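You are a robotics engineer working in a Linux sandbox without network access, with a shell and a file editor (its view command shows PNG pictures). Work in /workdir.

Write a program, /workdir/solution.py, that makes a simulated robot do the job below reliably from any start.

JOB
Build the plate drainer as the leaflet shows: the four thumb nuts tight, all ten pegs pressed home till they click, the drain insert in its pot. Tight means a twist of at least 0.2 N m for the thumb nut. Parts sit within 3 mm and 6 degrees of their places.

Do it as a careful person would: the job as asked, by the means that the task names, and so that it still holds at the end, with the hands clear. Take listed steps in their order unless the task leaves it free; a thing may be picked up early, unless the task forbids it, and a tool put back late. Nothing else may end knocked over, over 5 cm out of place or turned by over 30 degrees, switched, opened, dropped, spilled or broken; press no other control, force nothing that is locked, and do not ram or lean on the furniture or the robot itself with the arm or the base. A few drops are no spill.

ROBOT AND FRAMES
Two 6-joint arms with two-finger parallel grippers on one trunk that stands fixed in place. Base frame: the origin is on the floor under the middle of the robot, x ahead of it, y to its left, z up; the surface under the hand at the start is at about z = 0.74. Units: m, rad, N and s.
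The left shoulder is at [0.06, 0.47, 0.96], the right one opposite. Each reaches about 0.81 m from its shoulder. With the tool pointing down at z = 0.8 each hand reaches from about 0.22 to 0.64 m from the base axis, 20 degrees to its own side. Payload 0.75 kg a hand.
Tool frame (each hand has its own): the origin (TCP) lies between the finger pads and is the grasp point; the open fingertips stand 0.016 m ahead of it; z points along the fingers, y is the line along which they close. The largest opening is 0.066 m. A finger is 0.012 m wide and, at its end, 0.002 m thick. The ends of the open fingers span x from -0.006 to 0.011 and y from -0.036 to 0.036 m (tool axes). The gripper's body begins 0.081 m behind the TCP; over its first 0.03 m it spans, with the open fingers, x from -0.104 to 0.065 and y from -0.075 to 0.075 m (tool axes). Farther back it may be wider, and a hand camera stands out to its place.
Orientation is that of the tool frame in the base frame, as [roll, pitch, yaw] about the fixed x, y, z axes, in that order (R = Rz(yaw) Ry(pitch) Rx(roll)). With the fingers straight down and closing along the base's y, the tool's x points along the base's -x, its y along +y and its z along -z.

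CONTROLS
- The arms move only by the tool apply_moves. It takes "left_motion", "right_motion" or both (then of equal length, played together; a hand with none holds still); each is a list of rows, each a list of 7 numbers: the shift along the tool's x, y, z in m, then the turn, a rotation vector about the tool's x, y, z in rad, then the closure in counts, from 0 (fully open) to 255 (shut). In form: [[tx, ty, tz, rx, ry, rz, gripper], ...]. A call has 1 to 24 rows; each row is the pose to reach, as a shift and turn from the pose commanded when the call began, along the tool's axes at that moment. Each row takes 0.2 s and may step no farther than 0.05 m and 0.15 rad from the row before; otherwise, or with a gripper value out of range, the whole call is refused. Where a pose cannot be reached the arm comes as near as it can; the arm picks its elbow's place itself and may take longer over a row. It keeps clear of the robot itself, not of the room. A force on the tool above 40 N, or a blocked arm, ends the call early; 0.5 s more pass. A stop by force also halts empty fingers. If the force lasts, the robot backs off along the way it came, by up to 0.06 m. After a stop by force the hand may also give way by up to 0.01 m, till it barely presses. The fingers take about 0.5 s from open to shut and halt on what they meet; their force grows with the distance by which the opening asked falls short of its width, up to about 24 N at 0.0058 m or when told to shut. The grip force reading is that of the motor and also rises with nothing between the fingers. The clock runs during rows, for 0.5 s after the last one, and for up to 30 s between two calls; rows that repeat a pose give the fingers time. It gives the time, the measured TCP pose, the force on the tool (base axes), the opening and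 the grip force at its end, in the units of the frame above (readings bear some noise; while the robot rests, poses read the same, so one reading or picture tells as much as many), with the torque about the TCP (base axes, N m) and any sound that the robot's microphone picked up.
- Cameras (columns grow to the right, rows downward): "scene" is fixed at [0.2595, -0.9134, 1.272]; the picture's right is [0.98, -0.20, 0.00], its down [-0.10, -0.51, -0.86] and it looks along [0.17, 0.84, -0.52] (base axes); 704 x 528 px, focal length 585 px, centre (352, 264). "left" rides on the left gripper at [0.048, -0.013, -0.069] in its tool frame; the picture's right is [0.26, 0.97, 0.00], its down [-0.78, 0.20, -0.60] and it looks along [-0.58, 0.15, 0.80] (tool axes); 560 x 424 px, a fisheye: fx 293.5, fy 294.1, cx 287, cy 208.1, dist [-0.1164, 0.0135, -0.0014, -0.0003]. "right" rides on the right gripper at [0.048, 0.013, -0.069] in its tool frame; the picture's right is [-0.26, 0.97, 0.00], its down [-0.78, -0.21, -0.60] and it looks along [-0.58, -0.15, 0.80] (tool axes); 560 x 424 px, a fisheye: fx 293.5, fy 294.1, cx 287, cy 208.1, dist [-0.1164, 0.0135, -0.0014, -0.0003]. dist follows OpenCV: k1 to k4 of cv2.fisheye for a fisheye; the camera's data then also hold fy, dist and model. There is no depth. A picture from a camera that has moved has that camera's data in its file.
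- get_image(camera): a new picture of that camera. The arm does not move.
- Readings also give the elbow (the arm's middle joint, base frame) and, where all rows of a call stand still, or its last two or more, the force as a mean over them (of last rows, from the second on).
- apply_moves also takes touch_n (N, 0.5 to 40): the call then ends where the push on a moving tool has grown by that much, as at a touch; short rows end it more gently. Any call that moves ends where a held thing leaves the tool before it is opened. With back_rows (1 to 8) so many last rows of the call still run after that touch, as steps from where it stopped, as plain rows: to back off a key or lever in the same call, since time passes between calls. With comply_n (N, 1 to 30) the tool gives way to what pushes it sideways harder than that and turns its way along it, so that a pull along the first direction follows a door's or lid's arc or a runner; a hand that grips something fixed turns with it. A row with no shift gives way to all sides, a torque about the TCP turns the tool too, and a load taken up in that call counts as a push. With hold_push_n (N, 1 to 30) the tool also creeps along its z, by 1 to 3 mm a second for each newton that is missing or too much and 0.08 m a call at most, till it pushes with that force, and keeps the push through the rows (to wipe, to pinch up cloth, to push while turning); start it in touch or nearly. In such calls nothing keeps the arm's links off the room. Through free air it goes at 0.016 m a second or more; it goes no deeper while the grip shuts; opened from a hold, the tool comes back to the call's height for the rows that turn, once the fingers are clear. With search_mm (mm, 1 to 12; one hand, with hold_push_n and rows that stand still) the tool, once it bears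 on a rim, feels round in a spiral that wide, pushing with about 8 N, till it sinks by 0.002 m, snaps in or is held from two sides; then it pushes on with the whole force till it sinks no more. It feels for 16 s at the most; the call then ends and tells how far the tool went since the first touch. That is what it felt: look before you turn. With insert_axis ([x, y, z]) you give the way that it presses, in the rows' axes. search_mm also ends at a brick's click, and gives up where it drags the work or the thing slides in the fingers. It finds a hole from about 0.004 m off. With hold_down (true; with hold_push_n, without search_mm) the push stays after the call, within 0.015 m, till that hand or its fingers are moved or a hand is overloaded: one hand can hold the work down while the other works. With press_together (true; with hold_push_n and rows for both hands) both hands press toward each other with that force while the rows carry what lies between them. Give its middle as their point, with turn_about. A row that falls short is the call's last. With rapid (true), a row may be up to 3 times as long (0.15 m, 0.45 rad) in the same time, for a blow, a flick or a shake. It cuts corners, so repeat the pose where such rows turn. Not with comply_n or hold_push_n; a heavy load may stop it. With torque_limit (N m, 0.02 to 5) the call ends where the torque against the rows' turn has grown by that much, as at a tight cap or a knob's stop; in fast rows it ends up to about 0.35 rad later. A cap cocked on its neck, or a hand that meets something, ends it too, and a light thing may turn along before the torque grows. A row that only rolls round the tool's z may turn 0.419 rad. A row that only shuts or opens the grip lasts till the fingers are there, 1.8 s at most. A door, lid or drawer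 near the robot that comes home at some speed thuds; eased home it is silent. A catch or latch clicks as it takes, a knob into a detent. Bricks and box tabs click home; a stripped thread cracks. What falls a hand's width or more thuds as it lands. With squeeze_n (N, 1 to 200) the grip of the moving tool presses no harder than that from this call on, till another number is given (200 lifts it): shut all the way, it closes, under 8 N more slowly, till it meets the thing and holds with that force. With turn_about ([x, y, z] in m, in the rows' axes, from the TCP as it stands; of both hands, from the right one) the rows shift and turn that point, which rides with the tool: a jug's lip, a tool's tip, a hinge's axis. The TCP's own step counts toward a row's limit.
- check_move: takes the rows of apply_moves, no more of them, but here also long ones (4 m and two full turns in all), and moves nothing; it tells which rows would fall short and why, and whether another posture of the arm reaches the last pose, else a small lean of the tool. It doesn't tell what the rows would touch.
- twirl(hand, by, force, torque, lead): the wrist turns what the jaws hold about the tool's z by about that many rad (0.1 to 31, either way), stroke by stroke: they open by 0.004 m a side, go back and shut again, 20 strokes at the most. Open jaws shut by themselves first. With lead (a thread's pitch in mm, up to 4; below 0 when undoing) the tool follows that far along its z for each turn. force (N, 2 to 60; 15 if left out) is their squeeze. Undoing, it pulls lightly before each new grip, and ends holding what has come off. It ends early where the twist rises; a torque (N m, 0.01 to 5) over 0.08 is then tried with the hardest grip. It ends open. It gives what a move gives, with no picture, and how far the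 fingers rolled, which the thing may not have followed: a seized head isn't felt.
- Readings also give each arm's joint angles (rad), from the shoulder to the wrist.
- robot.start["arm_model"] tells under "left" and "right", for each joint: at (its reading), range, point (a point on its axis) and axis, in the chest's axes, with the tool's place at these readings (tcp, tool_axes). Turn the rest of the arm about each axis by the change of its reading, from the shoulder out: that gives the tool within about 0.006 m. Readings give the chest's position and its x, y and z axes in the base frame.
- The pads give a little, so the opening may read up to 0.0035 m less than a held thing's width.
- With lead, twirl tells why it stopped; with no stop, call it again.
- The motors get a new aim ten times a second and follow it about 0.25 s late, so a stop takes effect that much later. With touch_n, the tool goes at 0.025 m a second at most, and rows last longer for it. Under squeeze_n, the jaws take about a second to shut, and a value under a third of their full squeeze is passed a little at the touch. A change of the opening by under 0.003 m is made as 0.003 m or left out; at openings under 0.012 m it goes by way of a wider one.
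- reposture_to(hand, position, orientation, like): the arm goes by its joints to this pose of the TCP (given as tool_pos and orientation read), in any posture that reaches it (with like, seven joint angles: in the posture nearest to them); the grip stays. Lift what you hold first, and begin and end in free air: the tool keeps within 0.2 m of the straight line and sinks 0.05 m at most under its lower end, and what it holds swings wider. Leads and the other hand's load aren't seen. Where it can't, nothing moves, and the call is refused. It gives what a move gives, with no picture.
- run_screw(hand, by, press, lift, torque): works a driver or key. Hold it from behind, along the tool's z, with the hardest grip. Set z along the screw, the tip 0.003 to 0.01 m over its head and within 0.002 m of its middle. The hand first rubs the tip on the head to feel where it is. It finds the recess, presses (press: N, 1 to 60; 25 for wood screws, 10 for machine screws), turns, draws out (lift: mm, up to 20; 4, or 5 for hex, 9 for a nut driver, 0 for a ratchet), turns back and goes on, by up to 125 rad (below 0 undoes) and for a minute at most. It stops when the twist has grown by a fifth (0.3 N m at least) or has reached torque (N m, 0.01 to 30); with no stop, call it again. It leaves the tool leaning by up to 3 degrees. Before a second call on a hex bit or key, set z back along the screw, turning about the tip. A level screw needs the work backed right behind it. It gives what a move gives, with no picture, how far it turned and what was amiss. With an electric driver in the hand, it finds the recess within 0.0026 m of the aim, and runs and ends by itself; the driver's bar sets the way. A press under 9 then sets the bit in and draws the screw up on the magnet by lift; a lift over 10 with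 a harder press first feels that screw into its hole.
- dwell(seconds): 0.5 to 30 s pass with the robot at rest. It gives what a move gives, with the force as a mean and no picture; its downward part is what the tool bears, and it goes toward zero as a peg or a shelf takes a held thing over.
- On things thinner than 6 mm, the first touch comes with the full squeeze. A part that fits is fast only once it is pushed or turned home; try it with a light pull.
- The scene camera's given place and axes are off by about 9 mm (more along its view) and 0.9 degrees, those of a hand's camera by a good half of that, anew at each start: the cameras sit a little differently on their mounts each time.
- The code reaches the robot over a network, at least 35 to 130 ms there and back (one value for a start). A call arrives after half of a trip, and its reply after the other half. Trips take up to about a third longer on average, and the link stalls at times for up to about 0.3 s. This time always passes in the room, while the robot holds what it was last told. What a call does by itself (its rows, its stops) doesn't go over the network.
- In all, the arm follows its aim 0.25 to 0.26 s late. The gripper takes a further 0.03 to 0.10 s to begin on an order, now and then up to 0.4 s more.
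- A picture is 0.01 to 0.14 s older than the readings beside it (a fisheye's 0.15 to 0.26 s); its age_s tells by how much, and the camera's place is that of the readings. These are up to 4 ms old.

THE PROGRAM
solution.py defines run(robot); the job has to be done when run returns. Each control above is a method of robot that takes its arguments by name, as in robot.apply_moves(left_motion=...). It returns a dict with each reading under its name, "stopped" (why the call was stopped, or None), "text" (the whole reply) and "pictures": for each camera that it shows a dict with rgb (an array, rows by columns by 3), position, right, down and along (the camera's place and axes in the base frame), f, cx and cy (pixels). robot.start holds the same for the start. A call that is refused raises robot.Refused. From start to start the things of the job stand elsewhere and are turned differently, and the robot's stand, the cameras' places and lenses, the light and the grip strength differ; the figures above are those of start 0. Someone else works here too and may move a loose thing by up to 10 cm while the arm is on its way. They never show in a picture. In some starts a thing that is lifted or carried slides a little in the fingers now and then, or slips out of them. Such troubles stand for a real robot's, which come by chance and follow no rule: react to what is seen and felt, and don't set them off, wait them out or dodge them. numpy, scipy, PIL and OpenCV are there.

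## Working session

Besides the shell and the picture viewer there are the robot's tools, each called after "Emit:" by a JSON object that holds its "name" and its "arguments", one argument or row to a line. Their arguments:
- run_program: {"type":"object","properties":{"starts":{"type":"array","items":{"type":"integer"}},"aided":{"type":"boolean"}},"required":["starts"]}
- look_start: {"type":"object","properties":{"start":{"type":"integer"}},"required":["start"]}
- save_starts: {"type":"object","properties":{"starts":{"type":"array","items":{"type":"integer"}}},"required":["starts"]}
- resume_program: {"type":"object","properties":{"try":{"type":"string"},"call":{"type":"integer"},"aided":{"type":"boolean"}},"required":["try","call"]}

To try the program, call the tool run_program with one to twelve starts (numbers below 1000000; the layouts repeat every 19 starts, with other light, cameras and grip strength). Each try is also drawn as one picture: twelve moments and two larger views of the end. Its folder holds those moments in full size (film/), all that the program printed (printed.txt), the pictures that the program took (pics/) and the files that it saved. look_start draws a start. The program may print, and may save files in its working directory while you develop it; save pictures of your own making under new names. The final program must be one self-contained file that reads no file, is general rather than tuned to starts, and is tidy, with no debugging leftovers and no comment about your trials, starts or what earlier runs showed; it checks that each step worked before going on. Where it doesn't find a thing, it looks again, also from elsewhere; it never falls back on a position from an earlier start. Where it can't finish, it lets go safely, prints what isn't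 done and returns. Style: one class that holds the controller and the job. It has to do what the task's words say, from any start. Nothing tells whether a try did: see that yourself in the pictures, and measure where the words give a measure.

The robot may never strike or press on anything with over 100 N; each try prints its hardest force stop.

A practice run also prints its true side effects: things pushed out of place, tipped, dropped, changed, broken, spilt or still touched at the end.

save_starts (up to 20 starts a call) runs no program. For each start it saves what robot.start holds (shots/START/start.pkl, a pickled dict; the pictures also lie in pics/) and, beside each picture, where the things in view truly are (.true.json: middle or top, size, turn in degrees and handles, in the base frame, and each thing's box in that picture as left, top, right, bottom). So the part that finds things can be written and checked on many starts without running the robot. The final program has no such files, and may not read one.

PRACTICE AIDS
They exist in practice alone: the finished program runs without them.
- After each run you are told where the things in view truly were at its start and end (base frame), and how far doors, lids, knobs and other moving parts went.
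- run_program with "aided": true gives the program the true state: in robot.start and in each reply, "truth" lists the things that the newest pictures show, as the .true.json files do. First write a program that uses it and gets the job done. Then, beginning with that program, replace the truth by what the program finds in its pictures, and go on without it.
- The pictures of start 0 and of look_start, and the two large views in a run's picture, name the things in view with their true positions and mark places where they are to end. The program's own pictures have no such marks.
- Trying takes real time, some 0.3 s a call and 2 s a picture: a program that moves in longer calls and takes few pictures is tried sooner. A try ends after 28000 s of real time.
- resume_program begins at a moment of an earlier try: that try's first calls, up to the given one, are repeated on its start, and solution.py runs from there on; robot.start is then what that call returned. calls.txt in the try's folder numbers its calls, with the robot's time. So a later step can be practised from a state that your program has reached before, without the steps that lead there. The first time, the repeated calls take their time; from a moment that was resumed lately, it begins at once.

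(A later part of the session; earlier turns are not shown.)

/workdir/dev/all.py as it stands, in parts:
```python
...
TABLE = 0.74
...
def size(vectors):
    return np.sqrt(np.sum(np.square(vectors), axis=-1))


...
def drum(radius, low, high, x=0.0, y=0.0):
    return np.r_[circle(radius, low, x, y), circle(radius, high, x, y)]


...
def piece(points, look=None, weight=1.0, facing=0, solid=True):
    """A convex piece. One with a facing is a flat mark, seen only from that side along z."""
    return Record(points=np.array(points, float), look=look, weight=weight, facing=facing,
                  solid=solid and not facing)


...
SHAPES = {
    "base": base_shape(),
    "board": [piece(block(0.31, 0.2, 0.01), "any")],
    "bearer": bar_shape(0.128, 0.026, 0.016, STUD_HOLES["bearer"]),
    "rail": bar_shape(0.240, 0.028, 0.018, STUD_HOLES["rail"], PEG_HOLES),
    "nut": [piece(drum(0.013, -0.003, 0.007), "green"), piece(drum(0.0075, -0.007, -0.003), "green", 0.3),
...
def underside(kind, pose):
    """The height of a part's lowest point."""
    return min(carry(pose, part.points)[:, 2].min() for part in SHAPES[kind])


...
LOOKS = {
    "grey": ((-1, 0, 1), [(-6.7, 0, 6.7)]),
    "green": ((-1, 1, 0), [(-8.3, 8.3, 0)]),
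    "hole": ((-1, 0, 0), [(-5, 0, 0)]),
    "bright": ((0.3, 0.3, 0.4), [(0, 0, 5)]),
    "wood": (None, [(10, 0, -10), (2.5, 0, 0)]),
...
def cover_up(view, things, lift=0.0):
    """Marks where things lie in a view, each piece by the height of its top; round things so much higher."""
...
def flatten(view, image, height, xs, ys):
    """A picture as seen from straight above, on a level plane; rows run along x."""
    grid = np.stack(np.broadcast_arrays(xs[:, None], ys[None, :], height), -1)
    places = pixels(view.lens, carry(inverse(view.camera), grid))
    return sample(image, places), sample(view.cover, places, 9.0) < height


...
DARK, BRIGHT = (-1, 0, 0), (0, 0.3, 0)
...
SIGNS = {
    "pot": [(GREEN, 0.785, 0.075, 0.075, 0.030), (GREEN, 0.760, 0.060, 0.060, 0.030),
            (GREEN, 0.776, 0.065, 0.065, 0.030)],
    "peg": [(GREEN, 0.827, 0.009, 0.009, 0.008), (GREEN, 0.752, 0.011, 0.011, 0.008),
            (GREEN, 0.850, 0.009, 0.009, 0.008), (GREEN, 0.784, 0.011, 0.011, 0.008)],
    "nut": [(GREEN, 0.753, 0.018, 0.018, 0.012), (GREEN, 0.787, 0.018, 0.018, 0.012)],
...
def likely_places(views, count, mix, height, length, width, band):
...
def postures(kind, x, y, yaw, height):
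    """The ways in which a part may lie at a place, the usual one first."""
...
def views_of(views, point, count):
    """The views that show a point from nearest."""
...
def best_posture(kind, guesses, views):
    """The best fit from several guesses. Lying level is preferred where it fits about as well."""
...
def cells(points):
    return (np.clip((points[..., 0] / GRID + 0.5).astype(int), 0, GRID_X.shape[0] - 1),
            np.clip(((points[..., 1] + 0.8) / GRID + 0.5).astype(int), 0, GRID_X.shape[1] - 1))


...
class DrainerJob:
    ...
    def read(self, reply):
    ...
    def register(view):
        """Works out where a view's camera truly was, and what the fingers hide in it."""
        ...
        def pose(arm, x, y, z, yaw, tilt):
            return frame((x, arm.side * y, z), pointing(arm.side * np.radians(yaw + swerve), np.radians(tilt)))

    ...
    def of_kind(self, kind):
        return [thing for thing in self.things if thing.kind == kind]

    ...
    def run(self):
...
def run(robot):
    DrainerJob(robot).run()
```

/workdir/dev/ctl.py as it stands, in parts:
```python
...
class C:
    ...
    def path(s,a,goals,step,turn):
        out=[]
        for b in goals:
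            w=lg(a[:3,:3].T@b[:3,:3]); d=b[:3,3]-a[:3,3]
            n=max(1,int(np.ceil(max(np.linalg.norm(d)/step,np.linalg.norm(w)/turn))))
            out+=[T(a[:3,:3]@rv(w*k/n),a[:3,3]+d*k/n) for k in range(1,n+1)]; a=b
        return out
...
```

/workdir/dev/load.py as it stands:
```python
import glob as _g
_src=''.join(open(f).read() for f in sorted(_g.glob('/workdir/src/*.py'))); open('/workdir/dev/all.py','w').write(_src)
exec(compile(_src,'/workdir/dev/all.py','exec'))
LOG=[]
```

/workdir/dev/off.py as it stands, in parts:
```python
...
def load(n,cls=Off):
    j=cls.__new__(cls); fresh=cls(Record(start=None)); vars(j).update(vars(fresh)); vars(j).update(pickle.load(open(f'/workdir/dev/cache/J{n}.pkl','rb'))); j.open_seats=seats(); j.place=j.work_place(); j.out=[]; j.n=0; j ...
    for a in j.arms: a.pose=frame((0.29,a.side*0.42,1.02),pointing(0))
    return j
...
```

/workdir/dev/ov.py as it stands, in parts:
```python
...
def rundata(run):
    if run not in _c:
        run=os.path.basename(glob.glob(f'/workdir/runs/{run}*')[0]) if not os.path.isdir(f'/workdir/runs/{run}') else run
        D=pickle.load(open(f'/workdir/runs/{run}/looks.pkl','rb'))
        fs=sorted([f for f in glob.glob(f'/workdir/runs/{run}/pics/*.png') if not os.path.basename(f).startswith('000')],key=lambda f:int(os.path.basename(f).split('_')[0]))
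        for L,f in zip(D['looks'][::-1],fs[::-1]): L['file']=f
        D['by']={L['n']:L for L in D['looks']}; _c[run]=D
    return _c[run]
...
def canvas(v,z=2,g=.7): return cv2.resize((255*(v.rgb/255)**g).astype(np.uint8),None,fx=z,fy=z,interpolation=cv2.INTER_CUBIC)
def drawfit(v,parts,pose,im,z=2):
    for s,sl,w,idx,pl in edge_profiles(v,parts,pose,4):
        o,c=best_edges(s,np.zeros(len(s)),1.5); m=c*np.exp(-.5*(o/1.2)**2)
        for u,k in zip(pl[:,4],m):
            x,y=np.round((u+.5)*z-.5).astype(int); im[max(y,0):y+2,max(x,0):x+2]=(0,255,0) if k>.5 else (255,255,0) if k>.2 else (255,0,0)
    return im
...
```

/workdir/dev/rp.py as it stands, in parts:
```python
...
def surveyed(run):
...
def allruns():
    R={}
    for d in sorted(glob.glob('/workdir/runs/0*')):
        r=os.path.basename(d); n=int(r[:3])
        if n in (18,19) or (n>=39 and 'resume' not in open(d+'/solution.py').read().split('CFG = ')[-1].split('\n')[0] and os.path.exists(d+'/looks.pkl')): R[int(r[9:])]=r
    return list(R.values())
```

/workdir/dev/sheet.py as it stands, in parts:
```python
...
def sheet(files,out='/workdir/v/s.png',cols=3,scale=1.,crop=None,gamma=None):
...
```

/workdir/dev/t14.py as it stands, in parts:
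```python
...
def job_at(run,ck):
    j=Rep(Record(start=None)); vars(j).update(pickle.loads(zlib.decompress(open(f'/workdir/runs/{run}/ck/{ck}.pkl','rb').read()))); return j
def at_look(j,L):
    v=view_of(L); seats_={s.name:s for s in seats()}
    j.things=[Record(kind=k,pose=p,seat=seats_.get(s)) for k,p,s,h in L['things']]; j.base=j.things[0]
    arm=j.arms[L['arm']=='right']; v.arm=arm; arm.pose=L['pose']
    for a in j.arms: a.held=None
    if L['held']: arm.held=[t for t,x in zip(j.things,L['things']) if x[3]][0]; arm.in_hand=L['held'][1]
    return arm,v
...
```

```bash
cd /workdir && dev/lg 047_start48 'install insert' 90 200
```

```text
> install insert
> pick insert@(674.6,-307.2,796.8) l15 right a-0.75 r0.0 o33 c2.6
#1196 1854.5 R16 (684.3,-310.0,890.2) s0.559 q-0.05 F[-14,-2,0] Tz0.04 w66.0 e(-1.2,-1.1,2.0) 020200
- sight_loose insert@(674.6,-307.2,796.8) l15 = None [2 fits s0.59 n96 d(-5.2,0.7,-0.1) r(-17.7,-63.0,2.9)]
#1198 1855.9 R3 (677.4,-305.4,881.9) s0.540 q-0.05 F[15,3,-2] Tz0.05 w33.0 e(0.2,1.8,5.1) 202001
#1199 1856.9 R2 (676.7,-307.5,874.4) s0.540 q-0.05 F[-12,-3,0] Tz0.04 w33.0 e(-0.5,-0.3,-2.4) 021111
#1200 1858.3 R4 (677.1,-307.9,846.8) s0.536 q-0.06 F[2,0,3] Tz-0.01 w33.0 e(-0.1,-0.7,0.0) 122200
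#1201 1859.2 R1 (676.0,-308.0,846.4) s0.536 q-0.05 F[-6,-1,-2] Tz0.00 w14.4
#1202 1860.8 R5 (676.4,-308.1,876.3) s0.539 q-0.04 F[0,0,-5] Tz-0.01 w14.4 e(0.4,-0.2,4.9) 100022
> fit_in right insert
> start right insert
#1203 1865.5 R20 (368.4,-135.5,949.3) s0.531 q2.22 F[1,0,3] Tz-0.03 w14.4
#1204 1866.9 R4 (368.0,-136.0,949.1) s0.531 q2.23 F[1,-1,2] Tz-0.02 w14.4 e(-2.2,-1.4,-0.8) 222022
> line_up right insert (370.2,-134.6,848.9)l42 None
#1205 1868.3 R4 (369.8,-134.5,936.6) s0.529 q2.24 F[-1,0,2] Tz-0.01 w14.4 e(-0.4,0.2,-0.4) 022102
- sight_held right False = True [9 fits s0.45 n151 d(0.6,0.2,0.9) r(-0.8,3.9,-0.2)]
- sight_base  = None [4 fits s0.00 n0 d(0.0,0.0,0.0) r(0.0,0.0,0.0)]
- aim insert = None [7 fits s0.91 n2 d(-1.8,-126.5,46.0) r(0.0,-0.1,-0.0)]
#1207 1870.0 R4 (369.8,-134.7,950.0) s0.532 q2.23 F[5,10,-2] Tz-0.01 w14.4 e(-0.4,-0.1,1.1) 102002
- sight_held right False = True [9 fits s0.50 n148 d(-0.1,0.4,0.2) r(4.3,1.7,-5.9)]
- sight_base  = None [4 fits s0.00 n0 d(0.0,0.0,0.0) r(0.0,0.0,0.0)]
- aim insert = None [7 fits s0.00 n0 d(0.0,0.0,0.0) r(0.0,0.0,0.0)]
#1209 1871.6 R4 (369.5,-134.1,962.3) s0.535 q2.21 F[6,12,0] Tz0.03 w14.4 e(-0.7,0.5,1.3) 102000
- sight_held right False = True [9 fits s0.58 n150 d(-0.1,-0.1,0.1) r(3.0,-3.2,-3.2)]
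- sight_base  = None [4 fits s0.00 n0 d(0.0,0.0,0.0) r(0.0,0.0,0.0)]
- aim insert = None [7 fits s0.00 n0 d(0.0,0.0,0.0) r(0.0,0.0,0.0)]
> set_aside right
> put_down right (564.0,-324.0,799.3)l0 (564.0,-324.0,799.3)l0
#1211 1875.4 R14 (559.1,-323.6,872.0) s0.509 q2.00 F[-5,-3,2] Tz-0.03 w14.4 e(-1.7,-3.0,-3.4) 022002
- sight_held right = True [9 fits s0.45 n149 d(0.1,-0.1,-0.2) r(0.6,-5.2,-2.4)]
#1213 1877.1 R4 (561.5,-320.4,851.5) s0.509 q2.03 F[-5,-2,2] Tz-0.02 w14.4 e(0.5,0.4,1.1) 220002
#1214 1877.9 R1 (561.5,-321.0,851.2) s0.509 q2.03 F[5,4,-2] Tz-0.00 w31.4
#1215 1879.5 R5 (554.5,-312.7,893.7) s0.513 q1.97 F[3,0,-5] Tz-0.04 w31.4 e(-1.9,-0.5,1.5) 200220
- sight_loose insert@(564.6,-323.5,799.3) l0 = ASTRAY [5 fits s0.37 n98 d(-0.0,-2.3,-0.7) r(-0.3,-1.1,0.4)]
> search insert [ 0.5646 -0.3235  0.7993]
#1217 1882.8 R12 (564.3,-323.0,903.3) s0.504 q1.56 F[12,4,-1] Tz-0.01 w66.0 e(-0.3,0.5,3.3) 002200
#1219 1887.2 R18 (565.9,-323.0,901.1) s0.505 q0.07 F[0,-1,2] Tz0.06 w66.0 e(1.3,0.5,1.1) 220010
#1221 1891.5 R18 (563.1,-323.6,901.5) s0.503 q-1.43 F[11,3,-1] Tz0.01 w66.0 e(-1.5,-0.1,1.5) 102110
#1223 1898.1 R20 (558.0,-416.2,902.9) s0.480 q0.73 F[7,2,-3] Tz-0.07 w66.0
#1224 1900.9 R11 (551.6,-450.5,902.9) s0.472 q1.57 F[11,1,0] Tz0.01 w66.0 e(-0.4,-0.5,2.9) 002102
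#1226 1905.3 R18 (552.7,-449.4,900.4) s0.473 q0.07 F[0,-1,2] Tz0.07 w66.0 e(0.7,0.6,0.4) 120110
#1228 1909.7 R18 (551.3,-449.6,900.2) s0.473 q-1.44 F[6,1,0] Tz0.02 w66.0 e(-0.7,0.4,0.2) 111020
#1230 1916.6 R20 (546.0,-187.3,900.8) s0.540 q1.27 F[-10,-6,-2] Tz-0.02 w66.0
#1231 1918.4 R6 (538.0,-158.6,899.8) s0.548 q1.56 F[-11,-7,-2] Tz-0.03 w66.0 e(-0.7,0.0,-0.2) 220122
#1233 1922.8 R18 (538.7,-158.2,900.8) s0.548 q0.07 F[-6,-3,-3] Tz-0.06 w66.0 e(-0.0,0.4,0.8) 111110
#1235 1927.2 R18 (538.3,-159.1,899.4) s0.547 q-1.43 F[1,0,0] Tz0.03 w66.0 e(-0.4,-0.5,-0.6) 112100
#1237 1934.5 R20 (467.7,-372.4,919.1) s0.409 q0.57 F[9,2,-1] Tz0.06 w66.0
#1238 1937.8 R13 (380.8,-449.0,898.8) s0.313 q1.58 F[2,2,2] Tz-0.04 w66.0 e(-1.2,1.0,-1.2) 022102
#1240 1942.1 R18 (382.2,-451.3,900.3) s0.315 q0.07 F[1,1,-4] Tz0.05 w66.0 e(0.2,-1.3,0.3) 010110
#1242 1946.5 R18 (381.1,-448.8,900.5) s0.315 q-1.43 F[0,0,-1] Tz0.01 w66.0 e(-0.9,1.2,0.5) 211110
#1244 1953.8 R20 (381.5,-150.7,899.7) s0.434 q1.56 F[-6,-6,-1] Tz0.01 w66.0
#1245 1955.2 R4 (380.8,-149.2,899.9) s0.435 q1.57 F[-3,-4,-1] Tz0.01 w66.0 e(-1.2,0.8,-0.1) 220122
#1247 1959.8 R18 (383.2,-149.3,902.4) s0.437 q0.07 F[-1,0,-1] Tz-0.03 w66.0 e(1.2,0.7,2.4) 010110
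#1249 1964.1 R18 (381.7,-149.7,900.5) s0.435 q-1.44 F[4,4,1] Tz-0.00 w66.0 e(-0.3,0.3,0.5) 112100
#1251 1971.4 R20 (288.5,-420.3,1020.2) s0.350 q0.27 F[6,1,1] Tz-0.04 w66.0
#1252 1972.8 R4 (287.9,-420.5,1020.1) s0.350 q0.28 F[5,1,1] Tz-0.03 w66.0 e(-2.1,-0.5,0.1) 002122
#1253 1977.5 L20 (537.2,157.1,905.1) s0.548 q1.60 F[-1,0,3] Tz-0.04 w66.0
#1254 1978.9 L3 (537.0,157.1,898.3) s0.548 q1.61 F[-1,0,2] Tz-0.01 w66.0 e(-1.6,-1.5,-1.7) 022002
#1256 1983.3 L18 (540.1,159.0,904.4) s0.548 q0.10 F[9,-6,0] Tz0.06 w66.0 e(1.5,0.4,4.4) 200110
#1258 1987.7 L18 (538.0,157.7,896.6) s0.548 q-1.39 F[3,-2,2] Tz0.04 w66.0 e(-0.6,-0.9,-3.4) 022110
#1260 1995.5 L20 (428.7,143.2,904.5) s0.473 q0.76 F[8,-7,-1] Tz-0.04 w66.0
#1261 1998.3 L11 (383.2,148.7,901.8) s0.437 q1.61 F[7,-7,-2] Tz-0.03 w66.0 e(1.2,-1.3,1.8) 002102
#1263 2002.7 L18 (382.1,150.3,900.7) s0.436 q0.11 F[4,-4,1] Tz0.07 w66.0 e(0.1,0.3,0.7) 112110
#1265 2007.0 L18 (382.1,150.2,898.8) s0.436 q-1.39 F[-3,4,2] Tz0.05 w66.0 e(0.1,0.2,-1.2) 121110
#1267 2015.0 L20 (552.4,449.1,901.3) s0.474 q1.60 F[-6,0,0] Tz-0.04 w66.0
#1268 2016.4 L4 (552.6,449.6,901.3) s0.475 q1.60 F[-4,0,1] Tz-0.00 w66.0 e(0.6,-0.4,1.3) 220122
#1270 2020.8 L18 (552.6,451.1,899.4) s0.473 q0.10 F[3,0,0] Tz0.03 w66.0 e(0.6,1.1,-0.6) 212100
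#1272 2025.1 L18 (552.0,449.2,900.0) s0.473 q-1.39 F[0,0,-2] Tz0.05 w66.0 e(0.0,-0.8,-0.0) 011120
#1274 2032.9 L20 (428.3,449.5,908.1) s0.359 q0.86 F[10,0,-1] Tz0.06 w66.0
#1275 2035.5 L10 (382.5,449.8,899.2) s0.315 q1.61 F[-2,0,2] Tz-0.06 w66.0 e(0.5,-0.2,-0.8) 022102
#1277 2039.9 L18 (382.7,451.3,901.1) s0.315 q0.11 F[3,-1,-3] Tz0.03 w66.0 e(0.7,1.3,1.1) 201110
#1279 2044.3 L18 (382.5,448.9,900.6) s0.316 q-1.39 F[-4,1,1] Tz-0.02 w66.0 e(0.5,-1.1,0.6) 021110
> retire left
#1281 2054.7 L18 (290.2,420.4,1020.8) s0.352 q-0.10 F[4,0,-1] Tz-0.01 w66.0 e(0.2,0.4,0.8) 002222
> retire right
#1282 2056.8 R7 (289.2,-419.6,1019.2) s0.351 q0.27 F[-1,0,2] Tz-0.00 w66.0 e(-0.8,0.4,-0.8) 122100
```

```bash
cd /workdir && cat dev/ov.py; sed -n 1,60p dev/t14.py; ./py dev/ov.py 047_start48 1197 1206 1212 1216 1218 1220
```

```text
"""./py dev/ov.py RUN n n n ... : overlays of the fits made in these looks -> v/s.png"""
import sys,glob,os,pickle
sys.path.insert(0,'/workdir/dev')
exec(open('/workdir/dev/load.py').read())
from sheet import sheet
np.set_printoptions(precision=2,suppress=True,linewidth=200)
_c={}
def rundata(run):
    if run not in _c:
        run=os.path.basename(glob.glob(f'/workdir/runs/{run}*')[0]) if not os.path.isdir(f'/workdir/runs/{run}') else run
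        D=pickle.load(open(f'/workdir/runs/{run}/looks.pkl','rb'))
        fs=sorted([f for f in glob.glob(f'/workdir/runs/{run}/pics/*.png') if not os.path.basename(f).startswith('000')],key=lambda f:int(os.path.basename(f).split('_')[0]))
        for L,f in zip(D['looks'][::-1],fs[::-1]): L['file']=f
        D['by']={L['n']:L for L in D['looks']}; _c[run]=D
    return _c[run]
def view_of(L):
    rgb=cv2.GaussianBlur(cv2.imread(L['file'])[...,::-1].astype(np.float32),(0,0),.7); lens=L['lens']
    rows,columns=np.indices(rgb.shape[:2]); inside=np.hypot(columns-lens['cx'],rows-lens['cy'])<.945*lens['f']
    blank=np.where(np.pad(inside[2:-2,2:-2],2),-9,9).astype(np.float32); v=Record(lens=lens,rgb=rgb,blank=blank,width=L['width'],given=L['given'],reading=L['reading'])
    if 'camera' in L:
        v.camera=L['camera']; v.hand=blank.copy()
        for p in finger_shape(v.width): paint(v.hand,lens,inverse(L['mount']),p,9,3)
        v.cover=v.hand; v.things=[Record(kind=k,pose=p,seat=s,held=h) for k,p,s,h in L['things']]
    return v
def canvas(v,z=2,g=.7): return cv2.resize((255*(v.rgb/255)**g).astype(np.uint8),None,fx=z,fy=z,interpolation=cv2.INTER_CUBIC)
def drawfit(v,parts,pose,im,z=2):
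    for s,sl,w,idx,pl in edge_profiles(v,parts,pose,4):
        o,c=best_edges(s,np.zeros(len(s)),1.5); m=c*np.exp(-.5*(o/1.2)**2)
        for u,k in zip(pl[:,4],m):
            x,y=np.round((u+.5)*z-.5).astype(int); im[max(y,0):y+2,max(x,0):x+2]=(0,255,0) if k>.5 else (255,255,0) if k>.2 else (255,0,0)
    return im
def overlay(L,z=2):
    v=view_of(L); im=canvas(v,z); best={}
    for f in L['fits']:
        if f['kind'] and (f['kind'] not in best or f['score']>best[f['kind']]['score'] or True) :
            key=(f['kind'],f['camera'] is L.get('mount') or np.allclose(f['camera'],L.get('mount',0)))
            if key not in best or f['score']>best[key]['score']: best[key]=f
    for (kind,own),f in best.items():
        w=Record(**vars(v)); w.camera=f['camera']
        if not own: cover_up(w,[t for t in v.things if t.kind!='board' and not (t.kind==kind and size(t.pose[:3,3]-f['guess'][:3,3])<.012)])
        drawfit(w,SHAPES[kind],f['pose'],im,z)
    cv2.putText(im,'#%d '%L['n']+' '.join('%s %.2f'%(k[0],f['score']) for k,f in best.items()),(4,14*z),0,.45*z,(255,255,0),z//2+1)
    return im
if __name__=='__main__':
    import argparse; a=argparse.ArgumentParser(); a.add_argument('items',nargs='*'); a.add_argument('-c',type=int,default=2); a.add_argument('-s',type=float,default=.7); a.add_argument('-z',type=int,default=2); a.add_argument('--crop',type=lambda s:tuple(map(int,s.split(','))))
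    a=a.parse_args(); ims=[]
    for it in a.items:
        if it.isdigit() and '_' not in it: 
            im=overlay(D['by'][int(it)],a.z)
            if a.crop: x0,y0,x1,y1=[c*a.z for c in a.crop]; im=im[y0:y1,x0:x1]
            ims.append(im)
        else: D=rundata(it)
    sheet(ims,'/workdir/v/s.png',a.c,a.s)
exec(open('/workdir/dev/rp.py').read())
import zlib
np.set_printoptions(precision=4,suppress=True,linewidth=200)
def job_at(run,ck):
    j=Rep(Record(start=None)); vars(j).update(pickle.loads(zlib.decompress(open(f'/workdir/runs/{run}/ck/{ck}.pkl','rb').read()))); return j
def at_look(j,L):
    v=view_of(L); seats_={s.name:s for s in seats()}
    j.things=[Record(kind=k,pose=p,seat=seats_.get(s)) for k,p,s,h in L['things']]; j.base=j.things[0]
    arm=j.arms[L['arm']=='right']; v.arm=arm; arm.pose=L['pose']
    for a in j.arms: a.held=None
    if L['held']: arm.held=[t for t,x in zip(j.things,L['things']) if x[3]][0]; arm.in_hand=L['held'][1]
    return arm,v
if __name__=='__main__':
    D=rundata('039_start42'); j=job_at('039_start42',263)
    V=[at_look(j,D['by'][n])[1] for n in (283,285,287)]; t0=time.time()
    print('edge nut',[(t.pose[:3,3],np.degrees(lean(t.pose))) for t in discover('nut',1,V,j.things,j.ground,.56)],time.time()-t0)
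    D=rundata('039_start38'); j=job_at('039_start38',848); seat=seats()[-1]
    for L in D['looks']:
        if L['n']>848 and 'things' in L:
            arm,v=at_look(j,L); ins=j.of_kind('insert')
            if arm.held and size(arm.held.pose[:2,3]-(j.base.pose@seat.pose)[:2,3])<.02:
                g=arm.in_hand; s=j.sight_held(arm,v); r=fit(SHAPES['insert'],arm.in_hand,[Record(lens=v.lens,rgb=v.rgb,cover=v.hand,camera=arm.mount)],[.001]*3+[.01]*3,(4,))
                print(L['n'],'held',s,'%.2f'%r.score,r.scores,gap(g,arm.in_hand)*1000)
            elif ins and size(ins[0].pose[:2,3]-(j.base.pose@seat.pose)[:2,3])<.01:
                j.look=lambda a:v; j.move=lambda *a,**k:None
                try: print(L['n'],'standing',j.standing(arm,ins[0],seat))
                except InterruptedError: print(L['n'],'standing ASTRAY')
```

View /workdir/v/s.png

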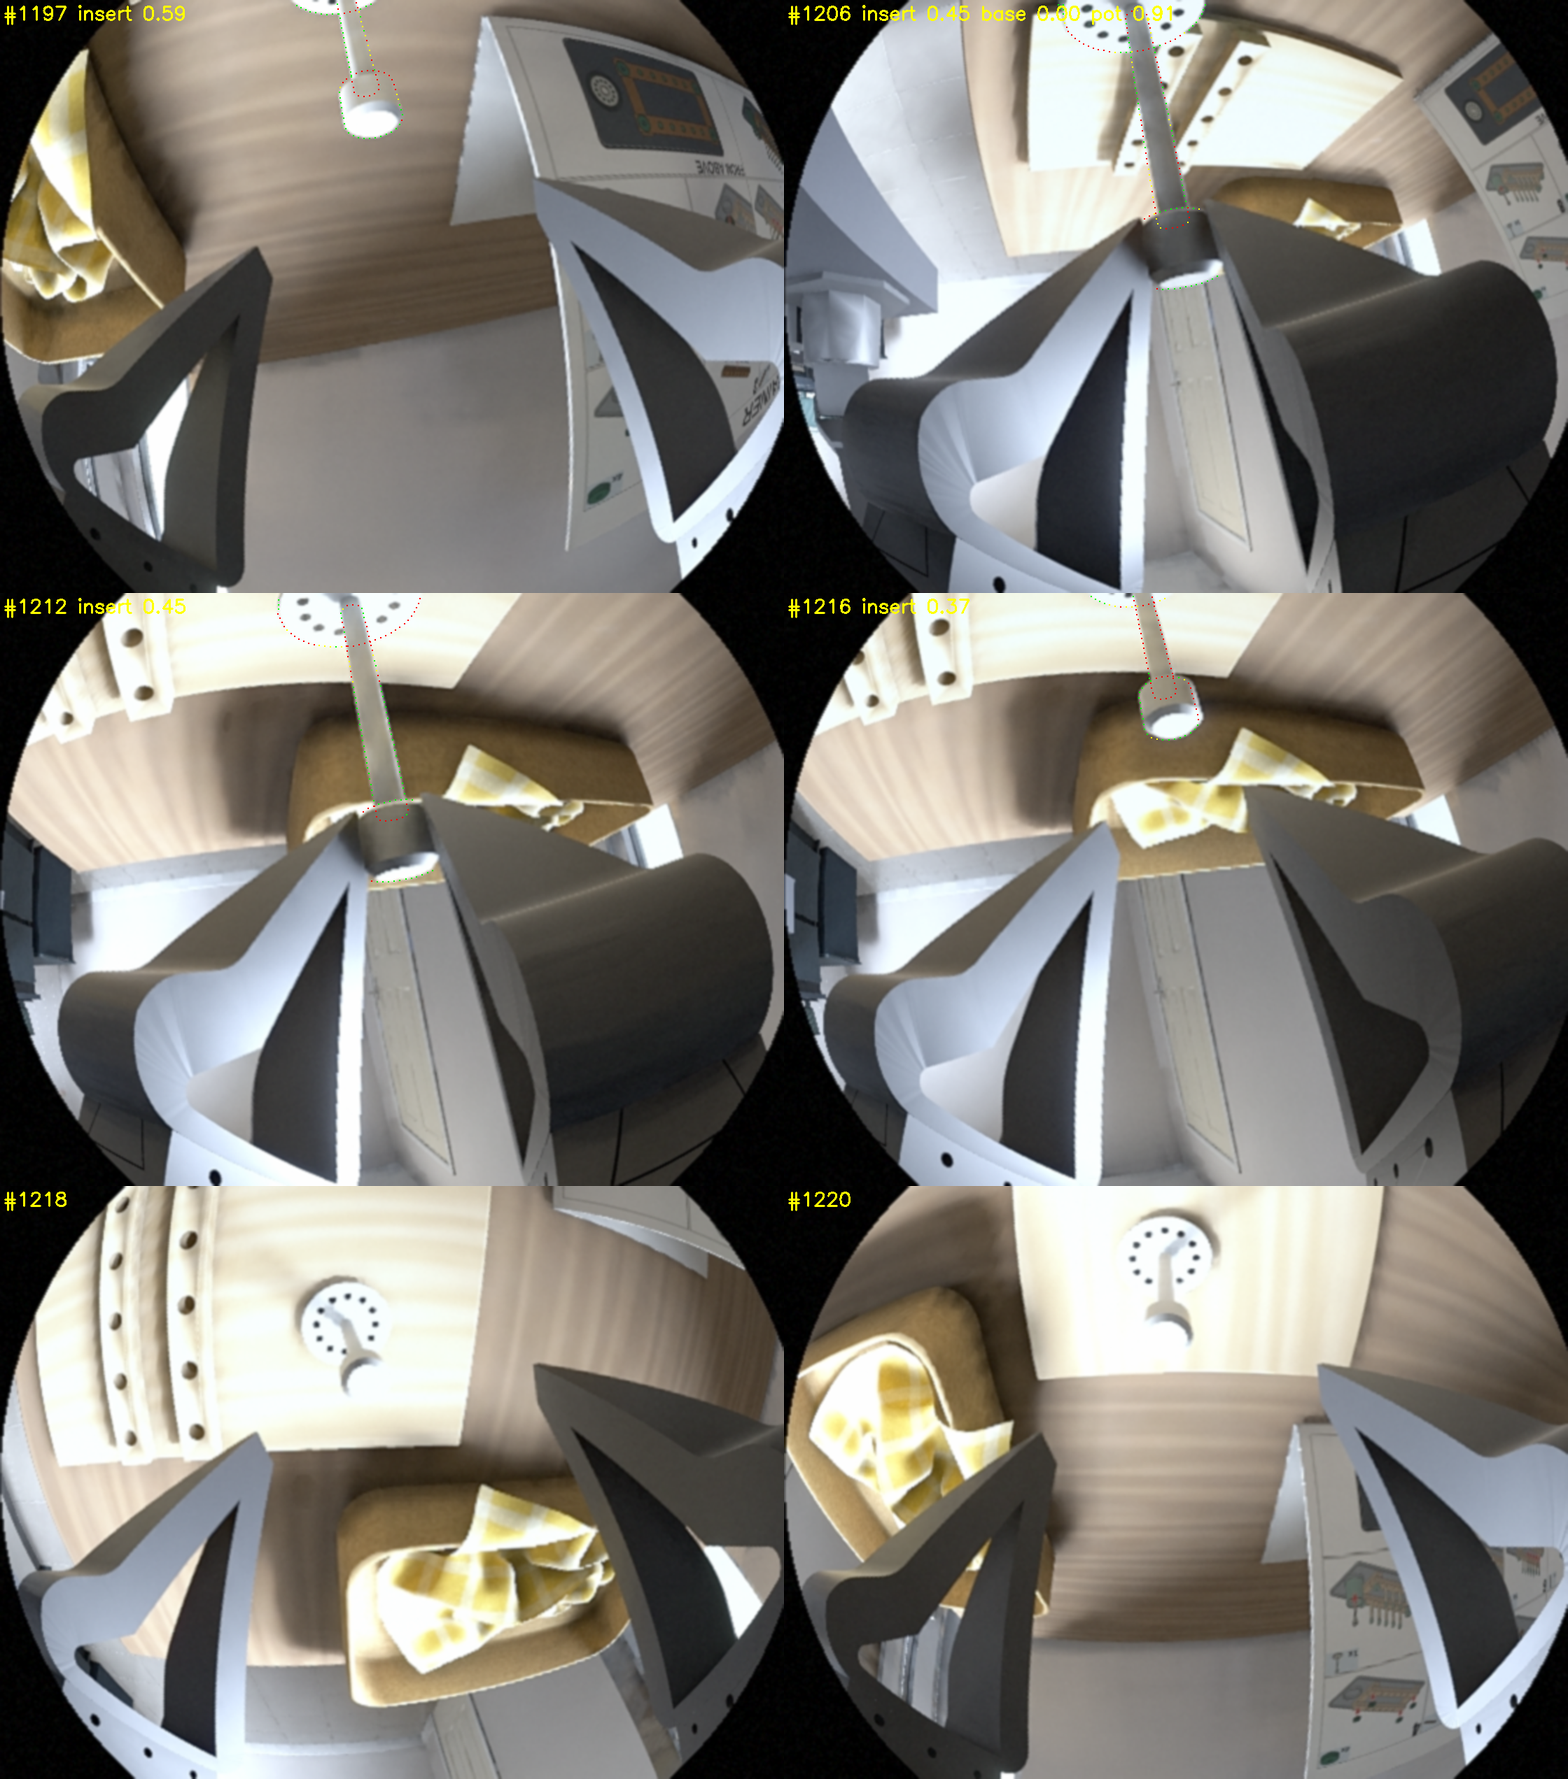

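```bash
cd /workdir && cat > dev/t27.py <<'E'
exec(open('/workdir/dev/t14.py').read().split("if __name__")[0])
D=rundata('047_start48'); j=job_at('047_start48',1195)
V=[at_look(j,D['by'][n])[1] for n in (1218,1220,1222)]
for v in V: cover_up(v,j.things,.1)
print([ (t.kind,t.pose[:3,3]) for t in j.things if t.kind in('board','insert')])
r=best_posture('insert',postures('insert',.5646,-.3235,0,.75),V); print(r.score,r.scores,r.count,r.pose[:3,3])
for s in SIGNS['insert']: print(s,np.array(likely_places(V,1,*s))[:9].round(3))
# top view of disc
xs=np.arange(-.03,.03,.0002)+r.pose[0,3]; ys=np.arange(-.03,.03,.0002)+r.pose[1,3]
ims=[flatten(v,v.rgb,r.pose[2,3]-.047,xs,ys)[0].astype(np.uint8) for v in V]
ims=[cv2.resize(i,None,fx=2,fy=2) for i in ims]
ims+= [drawfit(v,SHAPES['insert'],r.pose,canvas(v))[:600,260:860] for v in V]
sheet(ims,'/workdir/v/s.png',3,.8)
for d in (.030,.032,.034,.036):
  for w in (.003,.004,.006):
    P=np.array(likely_places(V,1,DARK,.753,d,w,w)); e=size(P[:,:2]-r.pose[:2,3]); print(d,w,len(P),np.nonzero(e<.005)[0])
E
./py dev/t27.py; ./py - <<'E'
import json,glob
for n in range(19):
    for f in sorted(glob.glob(f'/workdir/shots/{n}/pics/*scene*.true.json'))[:1]:
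        T=json.load(open(f)); T=T if isinstance(T,list) else T.get('things',T)
        print(n,[ (t) for t in T if 'insert' in str(t.get('name'))][:1])
E
```

```text
[('board', array([ 0.4875, -0.3061,  0.7443])), ('board', array([0.4763, 0.3162, 0.7441]))]
0.33826289568043866 [0.4992 0.0598 0.2085] 334 [ 0.5655 -0.3262  0.8005]
((-1, 0, 1), 0.75, 0.04, 0.04, 0.015) [[ 0.69  -0.66   0.   ]
 [ 0.735 -0.075  0.   ]
 [ 0.66  -0.681  0.   ]
 [ 0.624 -0.579  0.   ]
 [ 0.738 -0.492  0.   ]
 [ 0.705 -0.159  0.   ]
 [ 0.735 -0.045  0.   ]
 [ 0.567 -0.324  0.   ]
 [ 0.69  -0.6    0.   ]]
((-1, 0, 1), 0.756, 0.1, 0.012, 0.015) [[ 0.735 -0.06   1.44 ]
 [ 0.69  -0.612  1.92 ]
 [ 0.618 -0.591  1.76 ]
 [ 0.687 -0.117  1.44 ]
 [ 0.387 -0.393  2.88 ]
 [ 0.633 -0.6    1.44 ]
 [ 0.777 -0.222  3.04 ]
 [ 0.69  -0.66   0.64 ]
 [ 0.726 -0.486  2.88 ]]
0.03 0.003 26 [0 2 3 6]
0.03 0.004 26 [0 1 4 6 9]
0.03 0.006 26 [ 1  7 11 12 20]
0.032 0.003 26 [0 2 3 5]
0.032 0.004 26 [0 1 3 5 9]
0.032 0.006 26 [ 0  6 10 11 21]
0.034 0.003 26 [0 1 2 3]
0.034 0.004 26 [0 1 2 3 8]
0.034 0.006 26 [ 1  5  9 10 21]
0.036 0.003 26 [ 0 23]
0.036 0.004 26 [ 0 11]
0.036 0.006 26 [11 23]
0 [{'name': 'drain insert', 'centre': [0.354, -0.294, 0.8], 'size': [0.049, 0.049, 0.1], 'yaw': 57.0, 'tilt': 0, 'foot_top_z': [0.75, 0.85], 'box': [320, 294, 352, 368]}]
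1 [{'name': 'drain insert', 'centre': [0.314, -0.439, 0.79], 'size': [0.049, 0.049, 0.1], 'yaw': -164.0, 'tilt': 0, 'foot_top_z': [0.74, 0.84], 'box': [354, 325, 393, 412]}]
2 [{'name': 'drain insert', 'centre': [0.363, -0.256, 0.8], 'size': [0.049, 0.049, 0.1], 'yaw': 128.0, 'tilt': 0, 'foot_top_z': [0.75, 0.85], 'box': [296, 273, 332, 353]}]
3 [{'name': 'drain insert', 'centre': [0.355, -0.408, 0.79], 'size': [0.049, 0.049, 0.1], 'yaw': 48.0, 'tilt': 0, 'foot_top_z': [0.74, 0.84], 'box': [424, 391, 485, 525]}]
4 [{'name': 'drain insert', 'centre': [0.371, -0.431, 0.79], 'size': [0.049, 0.049, 0.1], 'yaw': -54.0, 'tilt': 0, 'foot_top_z': [0.74, 0.84], 'box': [378, 357, 430, 473]}]
5 [{'name': 'drain insert', 'centre': [0.496, -0.504, 0.79], 'size': [0.049, 0.049, 0.1], 'yaw': 54.0, 'tilt': 0, 'foot_top_z': [0.74, 0.84], 'box': [476, 374, 526, 475]}]
6 [{'name': 'drain insert', 'centre': [0.423, -0.465, 0.79], 'size': [0.049, 0.049, 0.1], 'yaw': 161.0, 'tilt': 0, 'foot_top_z': [0.74, 0.84], 'box': [518, 360, 571, 470]}]
7 [{'name': 'drain insert', 'centre': [0.452, -0.506, 0.79], 'size': [0.049, 0.049, 0.1], 'yaw': 30.0, 'tilt': 0, 'foot_top_z': [0.74, 0.84], 'box': [506, 353, 545, 456]}]
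8 [{'name': 'drain insert', 'centre': [0.725, -0.394, 0.756], 'size': [0.049, 0.049, 0.1], 'yaw': 103.0, 'tilt': 100, 'foot_top_z': [0.714, 0.797], 'box': [520, 335, 587, 376]}]
9 [{'name': 'drain insert', 'centre': [0.36, -0.179, 0.79], 'size': [0.049, 0.049, 0.1], 'yaw': 0.0, 'tilt': 0, 'foot_top_z': [0.74, 0.84], 'box': [286, 265, 316, 326]}]
10 [{'name': 'drain insert', 'centre': [0.67, -0.306, 0.794], 'size': [0.049, 0.049, 0.1], 'yaw': 107.0, 'tilt': 14, 'foot_top_z': [0.738, 0.85], 'box': [528, 283, 583, 368]}]
11 [{'name': 'drain insert', 'centre': [0.442, -0.453, 0.79], 'size': [0.049, 0.049, 0.1], 'yaw': 24.0, 'tilt': 0, 'foot_top_z': [0.74, 0.84], 'box': [388, 362, 423, 438]}]
12 [{'name': 'drain insert', 'centre': [0.444, -0.406, 0.79], 'size': [0.049, 0.049, 0.1], 'yaw': -164.0, 'tilt': 0, 'foot_top_z': [0.74, 0.84], 'box': [477, 388, 524, 481]}]
13 [{'name': 'drain insert', 'centre': [0.618, -0.358, 0.794], 'size': [0.049, 0.049, 0.1], 'yaw': -56.0, 'tilt': 15, 'foot_top_z': [0.737, 0.851], 'box': [538, 272, 592, 366]}]
14 [{'name': 'drain insert', 'centre': [0.673, -0.317, 0.8], 'size': [0.049, 0.049, 0.1], 'yaw': -56.0, 'tilt': 0, 'foot_top_z': [0.75, 0.85], 'box': [522, 283, 562, 365]}]
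15 [{'name': 'drain insert', 'centre': [0.453, -0.487, 0.79], 'size': [0.049, 0.049, 0.1], 'yaw': -5.0, 'tilt': 0, 'foot_top_z': [0.74, 0.84], 'box': [416, 334, 435, 374]}]
16 [{'name': 'drain insert', 'centre': [0.302, -0.448, 0.79], 'size': [0.049, 0.049, 0.1], 'yaw': -56.0, 'tilt': 0, 'foot_top_z': [0.74, 0.84], 'box': [330, 403, 388, 528]}]
17 [{'name': 'drain insert', 'centre': [0.308, -0.366, 0.79], 'size': [0.049, 0.049, 0.1], 'yaw': -120.0, 'tilt': 0, 'foot_top_z': [0.74, 0.84], 'box': [326, 359, 360, 430]}]
18 [{'name': 'drain insert', 'centre': [0.632, -0.336, 0.8], 'size': [0.049, 0.049, 0.1], 'yaw': 75.0, 'tilt': 0, 'foot_top_z': [0.75, 0.85], 'box': [521, 253, 565, 346]}]
```

View /workdir/v/s.png

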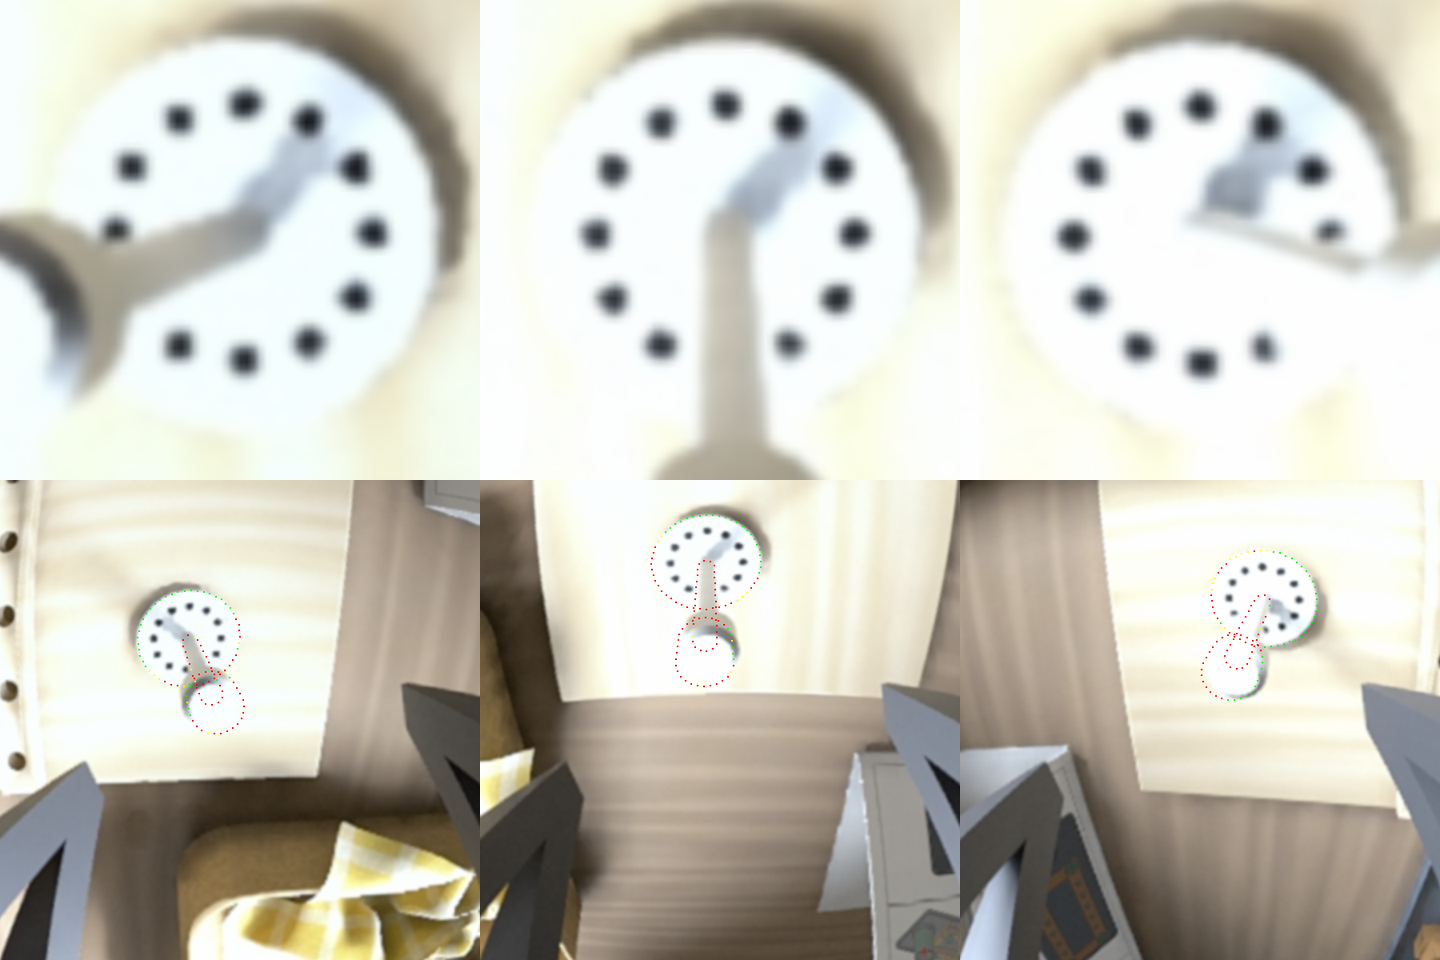

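```bash
cd /workdir && cat dev/t1.py; cat dev/rp.py | head -40; ls dev/cache | head -40
```

```text
exec(open('/workdir/dev/rp.py').read())
def one(run):
    cv2.setNumThreads(1); t0=time.time(); j,V=surveyed(run); n=[]
    adj=j.adjust
    def adjust(s): n.append('%d+%d'%tuple(sum(v.arm is a for v,_ in s) for a in j.arms)); return adj(s)
    j.adjust=adjust; j.calibrate(V); t1=time.time()
    if not j.base: return run+' NO BASE '+str(n)
    j.take_stock(V); o='%s(%d) %s base %s cal %ds stock %ds '%(run,int(run[9:])%19,' '.join(n),np.round(j.base.pose[:2,3]*1000),t1-t0,time.time()-t1)
    o+=' '.join('%s!!%d'%(k,len(j.of_kind(k))) for k,c in COUNTS.items() if len(j.of_kind(k))!=c)
    pickle.dump({k:v for k,v in vars(j).items() if k not in('robot','adjust')},open('dev/cache/J%s.pkl'%run[9:],'wb')); return o
R=[r for r in allruns() if len(sys.argv)<2 or r[9:] in sys.argv[1:]]
with mp.Pool(2) as p:
    for o in p.imap(one,R): print(o,flush=True)
"""offline replay of the survey: calibrate + take_stock"""
import sys,glob,os,pickle,json,time
sys.path.insert(0,'/workdir/dev')
_argv=sys.argv; sys.argv=sys.argv[:1]
exec(open('/workdir/dev/ov.py').read().split("if __name__")[0]); sys.argv=_argv
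import multiprocessing as mp
class Rep(DrainerJob):
    def read(s,r):
        for a in s.arms: a.reading=np.eye(4)
def surveyed(run):
    j=Rep(Record(start=None)); V=[]
    if os.path.exists(f'/workdir/runs/{run}/looks.pkl'): Ls=rundata(run)['looks'][:26]
    else:
        import data; Ls=[]
        for h in ('left','right'):
            for d in [d for d in data.load(run)[1] if d['h']==h][:13]:
                Ls.append(dict(file=d['f'],lens={k:d['c'][k] for k in ('f','fy','cx','cy','dist')},width=d['w'],given=d['C'],reading=d['tool'],arm=h))
    for L in Ls:
        v=view_of({k:x for k,x in L.items() if k!='camera'}); v.arm=j.arms[L['arm']=='right']; V.append(v)
    return j,V
def allruns():
    R={}
    for d in sorted(glob.glob('/workdir/runs/0*')):
        r=os.path.basename(d); n=int(r[:3])
        if n in (18,19) or (n>=39 and 'resume' not in open(d+'/solution.py').read().split('CFG = ')[-1].split('\n')[0] and os.path.exists(d+'/looks.pkl')): R[int(r[9:])]=r
    return list(R.values())
018_start19.pkl
018_start20.pkl
018_start21.pkl
018_start22.pkl
018_start23.pkl
018_start24.pkl
018_start25.pkl
018_start26.pkl
018_start27.pkl
018_start28.pkl
019_start29.pkl
019_start30.pkl
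019_start31.pkl
019_start33.pkl
019_start34.pkl
019_start35.pkl
019_start36.pkl
019_start37.pkl
J19.pkl
J20.pkl
J21.pkl
J22.pkl
J23.pkl
J24.pkl
J25.pkl
J26.pkl
J27.pkl
J28.pkl
J29.pkl
J30.pkl
J31.pkl
J33.pkl
J34.pkl
J35.pkl
J36.pkl
J37.pkl
J38.pkl
J39.pkl
J40.pkl
J41.pkl
```

```bash
cd /workdir && cat > dev/t28.py <<'E'
exec(open('/workdir/dev/t14.py').read().split("if __name__")[0])
def variants():
    S0=SHAPES['insert']
    def mk(ld,ls,lk,ws=.5):
        return [piece(S0[0].points,ld),piece(drum(0.0035,-0.04,0.033),ls,ws),piece(S0[2].points,lk)]
    LOOKS['w2']=(None,[(-10,0,10),(0,0,3),(0,0,-3)])
    LOOKS['w3']=(None,[(-10,0,10),(0,0,4),(0,0,-4)])
    return dict(old=S0,w2=mk('white','w2','w2'),w2all=mk('w2','w2','w2'),w3=mk('white','w3','w3'),anyy=mk('white','any','any'))
VAR=variants()
def one(run):
    cv2.setNumThreads(1)
    if run=='x':
        D=rundata('047_start48'); j=job_at('047_start48',1195)
        V=[at_look(j,D['by'][n])[1] for n in (1218,1220,1222,1225,1227,1229,1232,1234,1236)]; true=np.array([.5655,-.3262,.8]); known=j.things
    else:
        f='dev/cache/J%s.pkl'%run[9:]
        if not os.path.exists(f): return run+' none'
        j,V=surveyed(run); vars(j).update(pickle.load(open(f,'rb')))
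        for v in V: v.arm=j.arms[v.arm.name=='right']; j.register(v)
        true=j.of_kind('insert')[0].pose[:3,3]; known=[t for t in j.things if t.kind not in('insert','board')]
    for v in V: cover_up(v,known,.1)
    C=[(s,p) for s in SIGNS['insert']+[(DARK,.753,.0322,.003,.003)] for p in likely_places(V,1,*s)[:12] if j.ground[cells(np.array(p[:2]))]<TABLE+.04]
    o='%s(%s) '%(run,run!='x' and int(run[9:])%19)+' dark hit %s'%[i for i,(s,p) in enumerate([c for c in C if c[0][0] is DARK]) if size(np.array(p[:2])-true[:2])<.012][:1]
    for name,parts in VAR.items():
        SHAPES['insert']=parts; good=bad=0
        for s,(x,y,yaw) in C:
            r=best_posture('insert',postures('insert',x,y,yaw,s[1]),views_of(V,np.array([x,y,s[1]]),5))
            if r.count>20 and underside('insert',r.pose)>TABLE-.006:
                if size(r.pose[:3,3]-true)<.01: good=max(good,r.score)
                else: bad=max(bad,r.score)
        o+=' | %s %.2f/%.2f'%(name,good,bad)
    return o
R=['x']+[r for r in allruns() if int(r[9:])%19 in (0,2,14,18,8,10,13,5)]
with mp.Pool(2) as p:
    for o in p.imap(one,R): print(o,flush=True)
E
time ./py dev/t28.py
```

```text
x(False)  dark hit [0] | old 0.36/0.34 | w2 0.48/0.38 | w2all 0.48/0.37 | w3 0.48/0.41 | anyy 0.50/0.34
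018_start19(0)  dark hit [0] | old 0.53/0.33 | w2 0.58/0.34 | w2all 0.58/0.32 | w3 0.59/0.34 | anyy 0.62/0.36
018_start21(2)  dark hit [0] | old 0.65/0.28 | w2 0.67/0.31 | w2all 0.67/0.32 | w3 0.67/0.32 | anyy 0.69/0.35
018_start24(5)  dark hit [] | old 0.72/0.29 | w2 0.73/0.24 | w2all 0.73/0.29 | w3 0.73/0.25 | anyy 0.74/0.31
018_start27(8)  dark hit [] | old 0.81/0.30 | w2 0.81/0.36 | w2all 0.81/0.38 | w3 0.81/0.37 | anyy 0.83/0.43
019_start29(10)  dark hit [0] | old 0.84/0.23 | w2 0.84/0.24 | w2all 0.84/0.33 | w3 0.85/0.26 | anyy 0.85/0.29
019_start33(14)  dark hit [0] | old 0.75/0.35 | w2 0.76/0.39 | w2all 0.76/0.40 | w3 0.76/0.39 | anyy 0.77/0.42
019_start37(18)  dark hit [2] | old 0.58/0.30 | w2 0.65/0.32 | w2all 0.65/0.36 | w3 0.65/0.32 | anyy 0.66/0.35
039_start38(0)  dark hit [0] | old 0.63/0.31 | w2 0.67/0.31 | w2all 0.66/0.32 | w3 0.66/0.35 | anyy 0.69/0.39
039_start40(2)  dark hit [0] | old 0.62/0.28 | w2 0.64/0.27 | w2all 0.64/0.36 | w3 0.64/0.29 | anyy 0.65/0.32
044_start43(5)  dark hit [] | old 0.68/0.25 | w2 0.74/0.25 | w2all 0.75/0.28 | w3 0.75/0.33 | anyy 0.75/0.28
044_start46(8)  dark hit [] | old 0.72/0.39 | w2 0.73/0.43 | w2all 0.73/0.46 | w3 0.73/0.44 | anyy 0.73/0.46
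046_start52 none
046_start59 none
047_start48 none
047_start51 none
real	1m56.293s
user	3m36.941s
sys	0m0.979s
```

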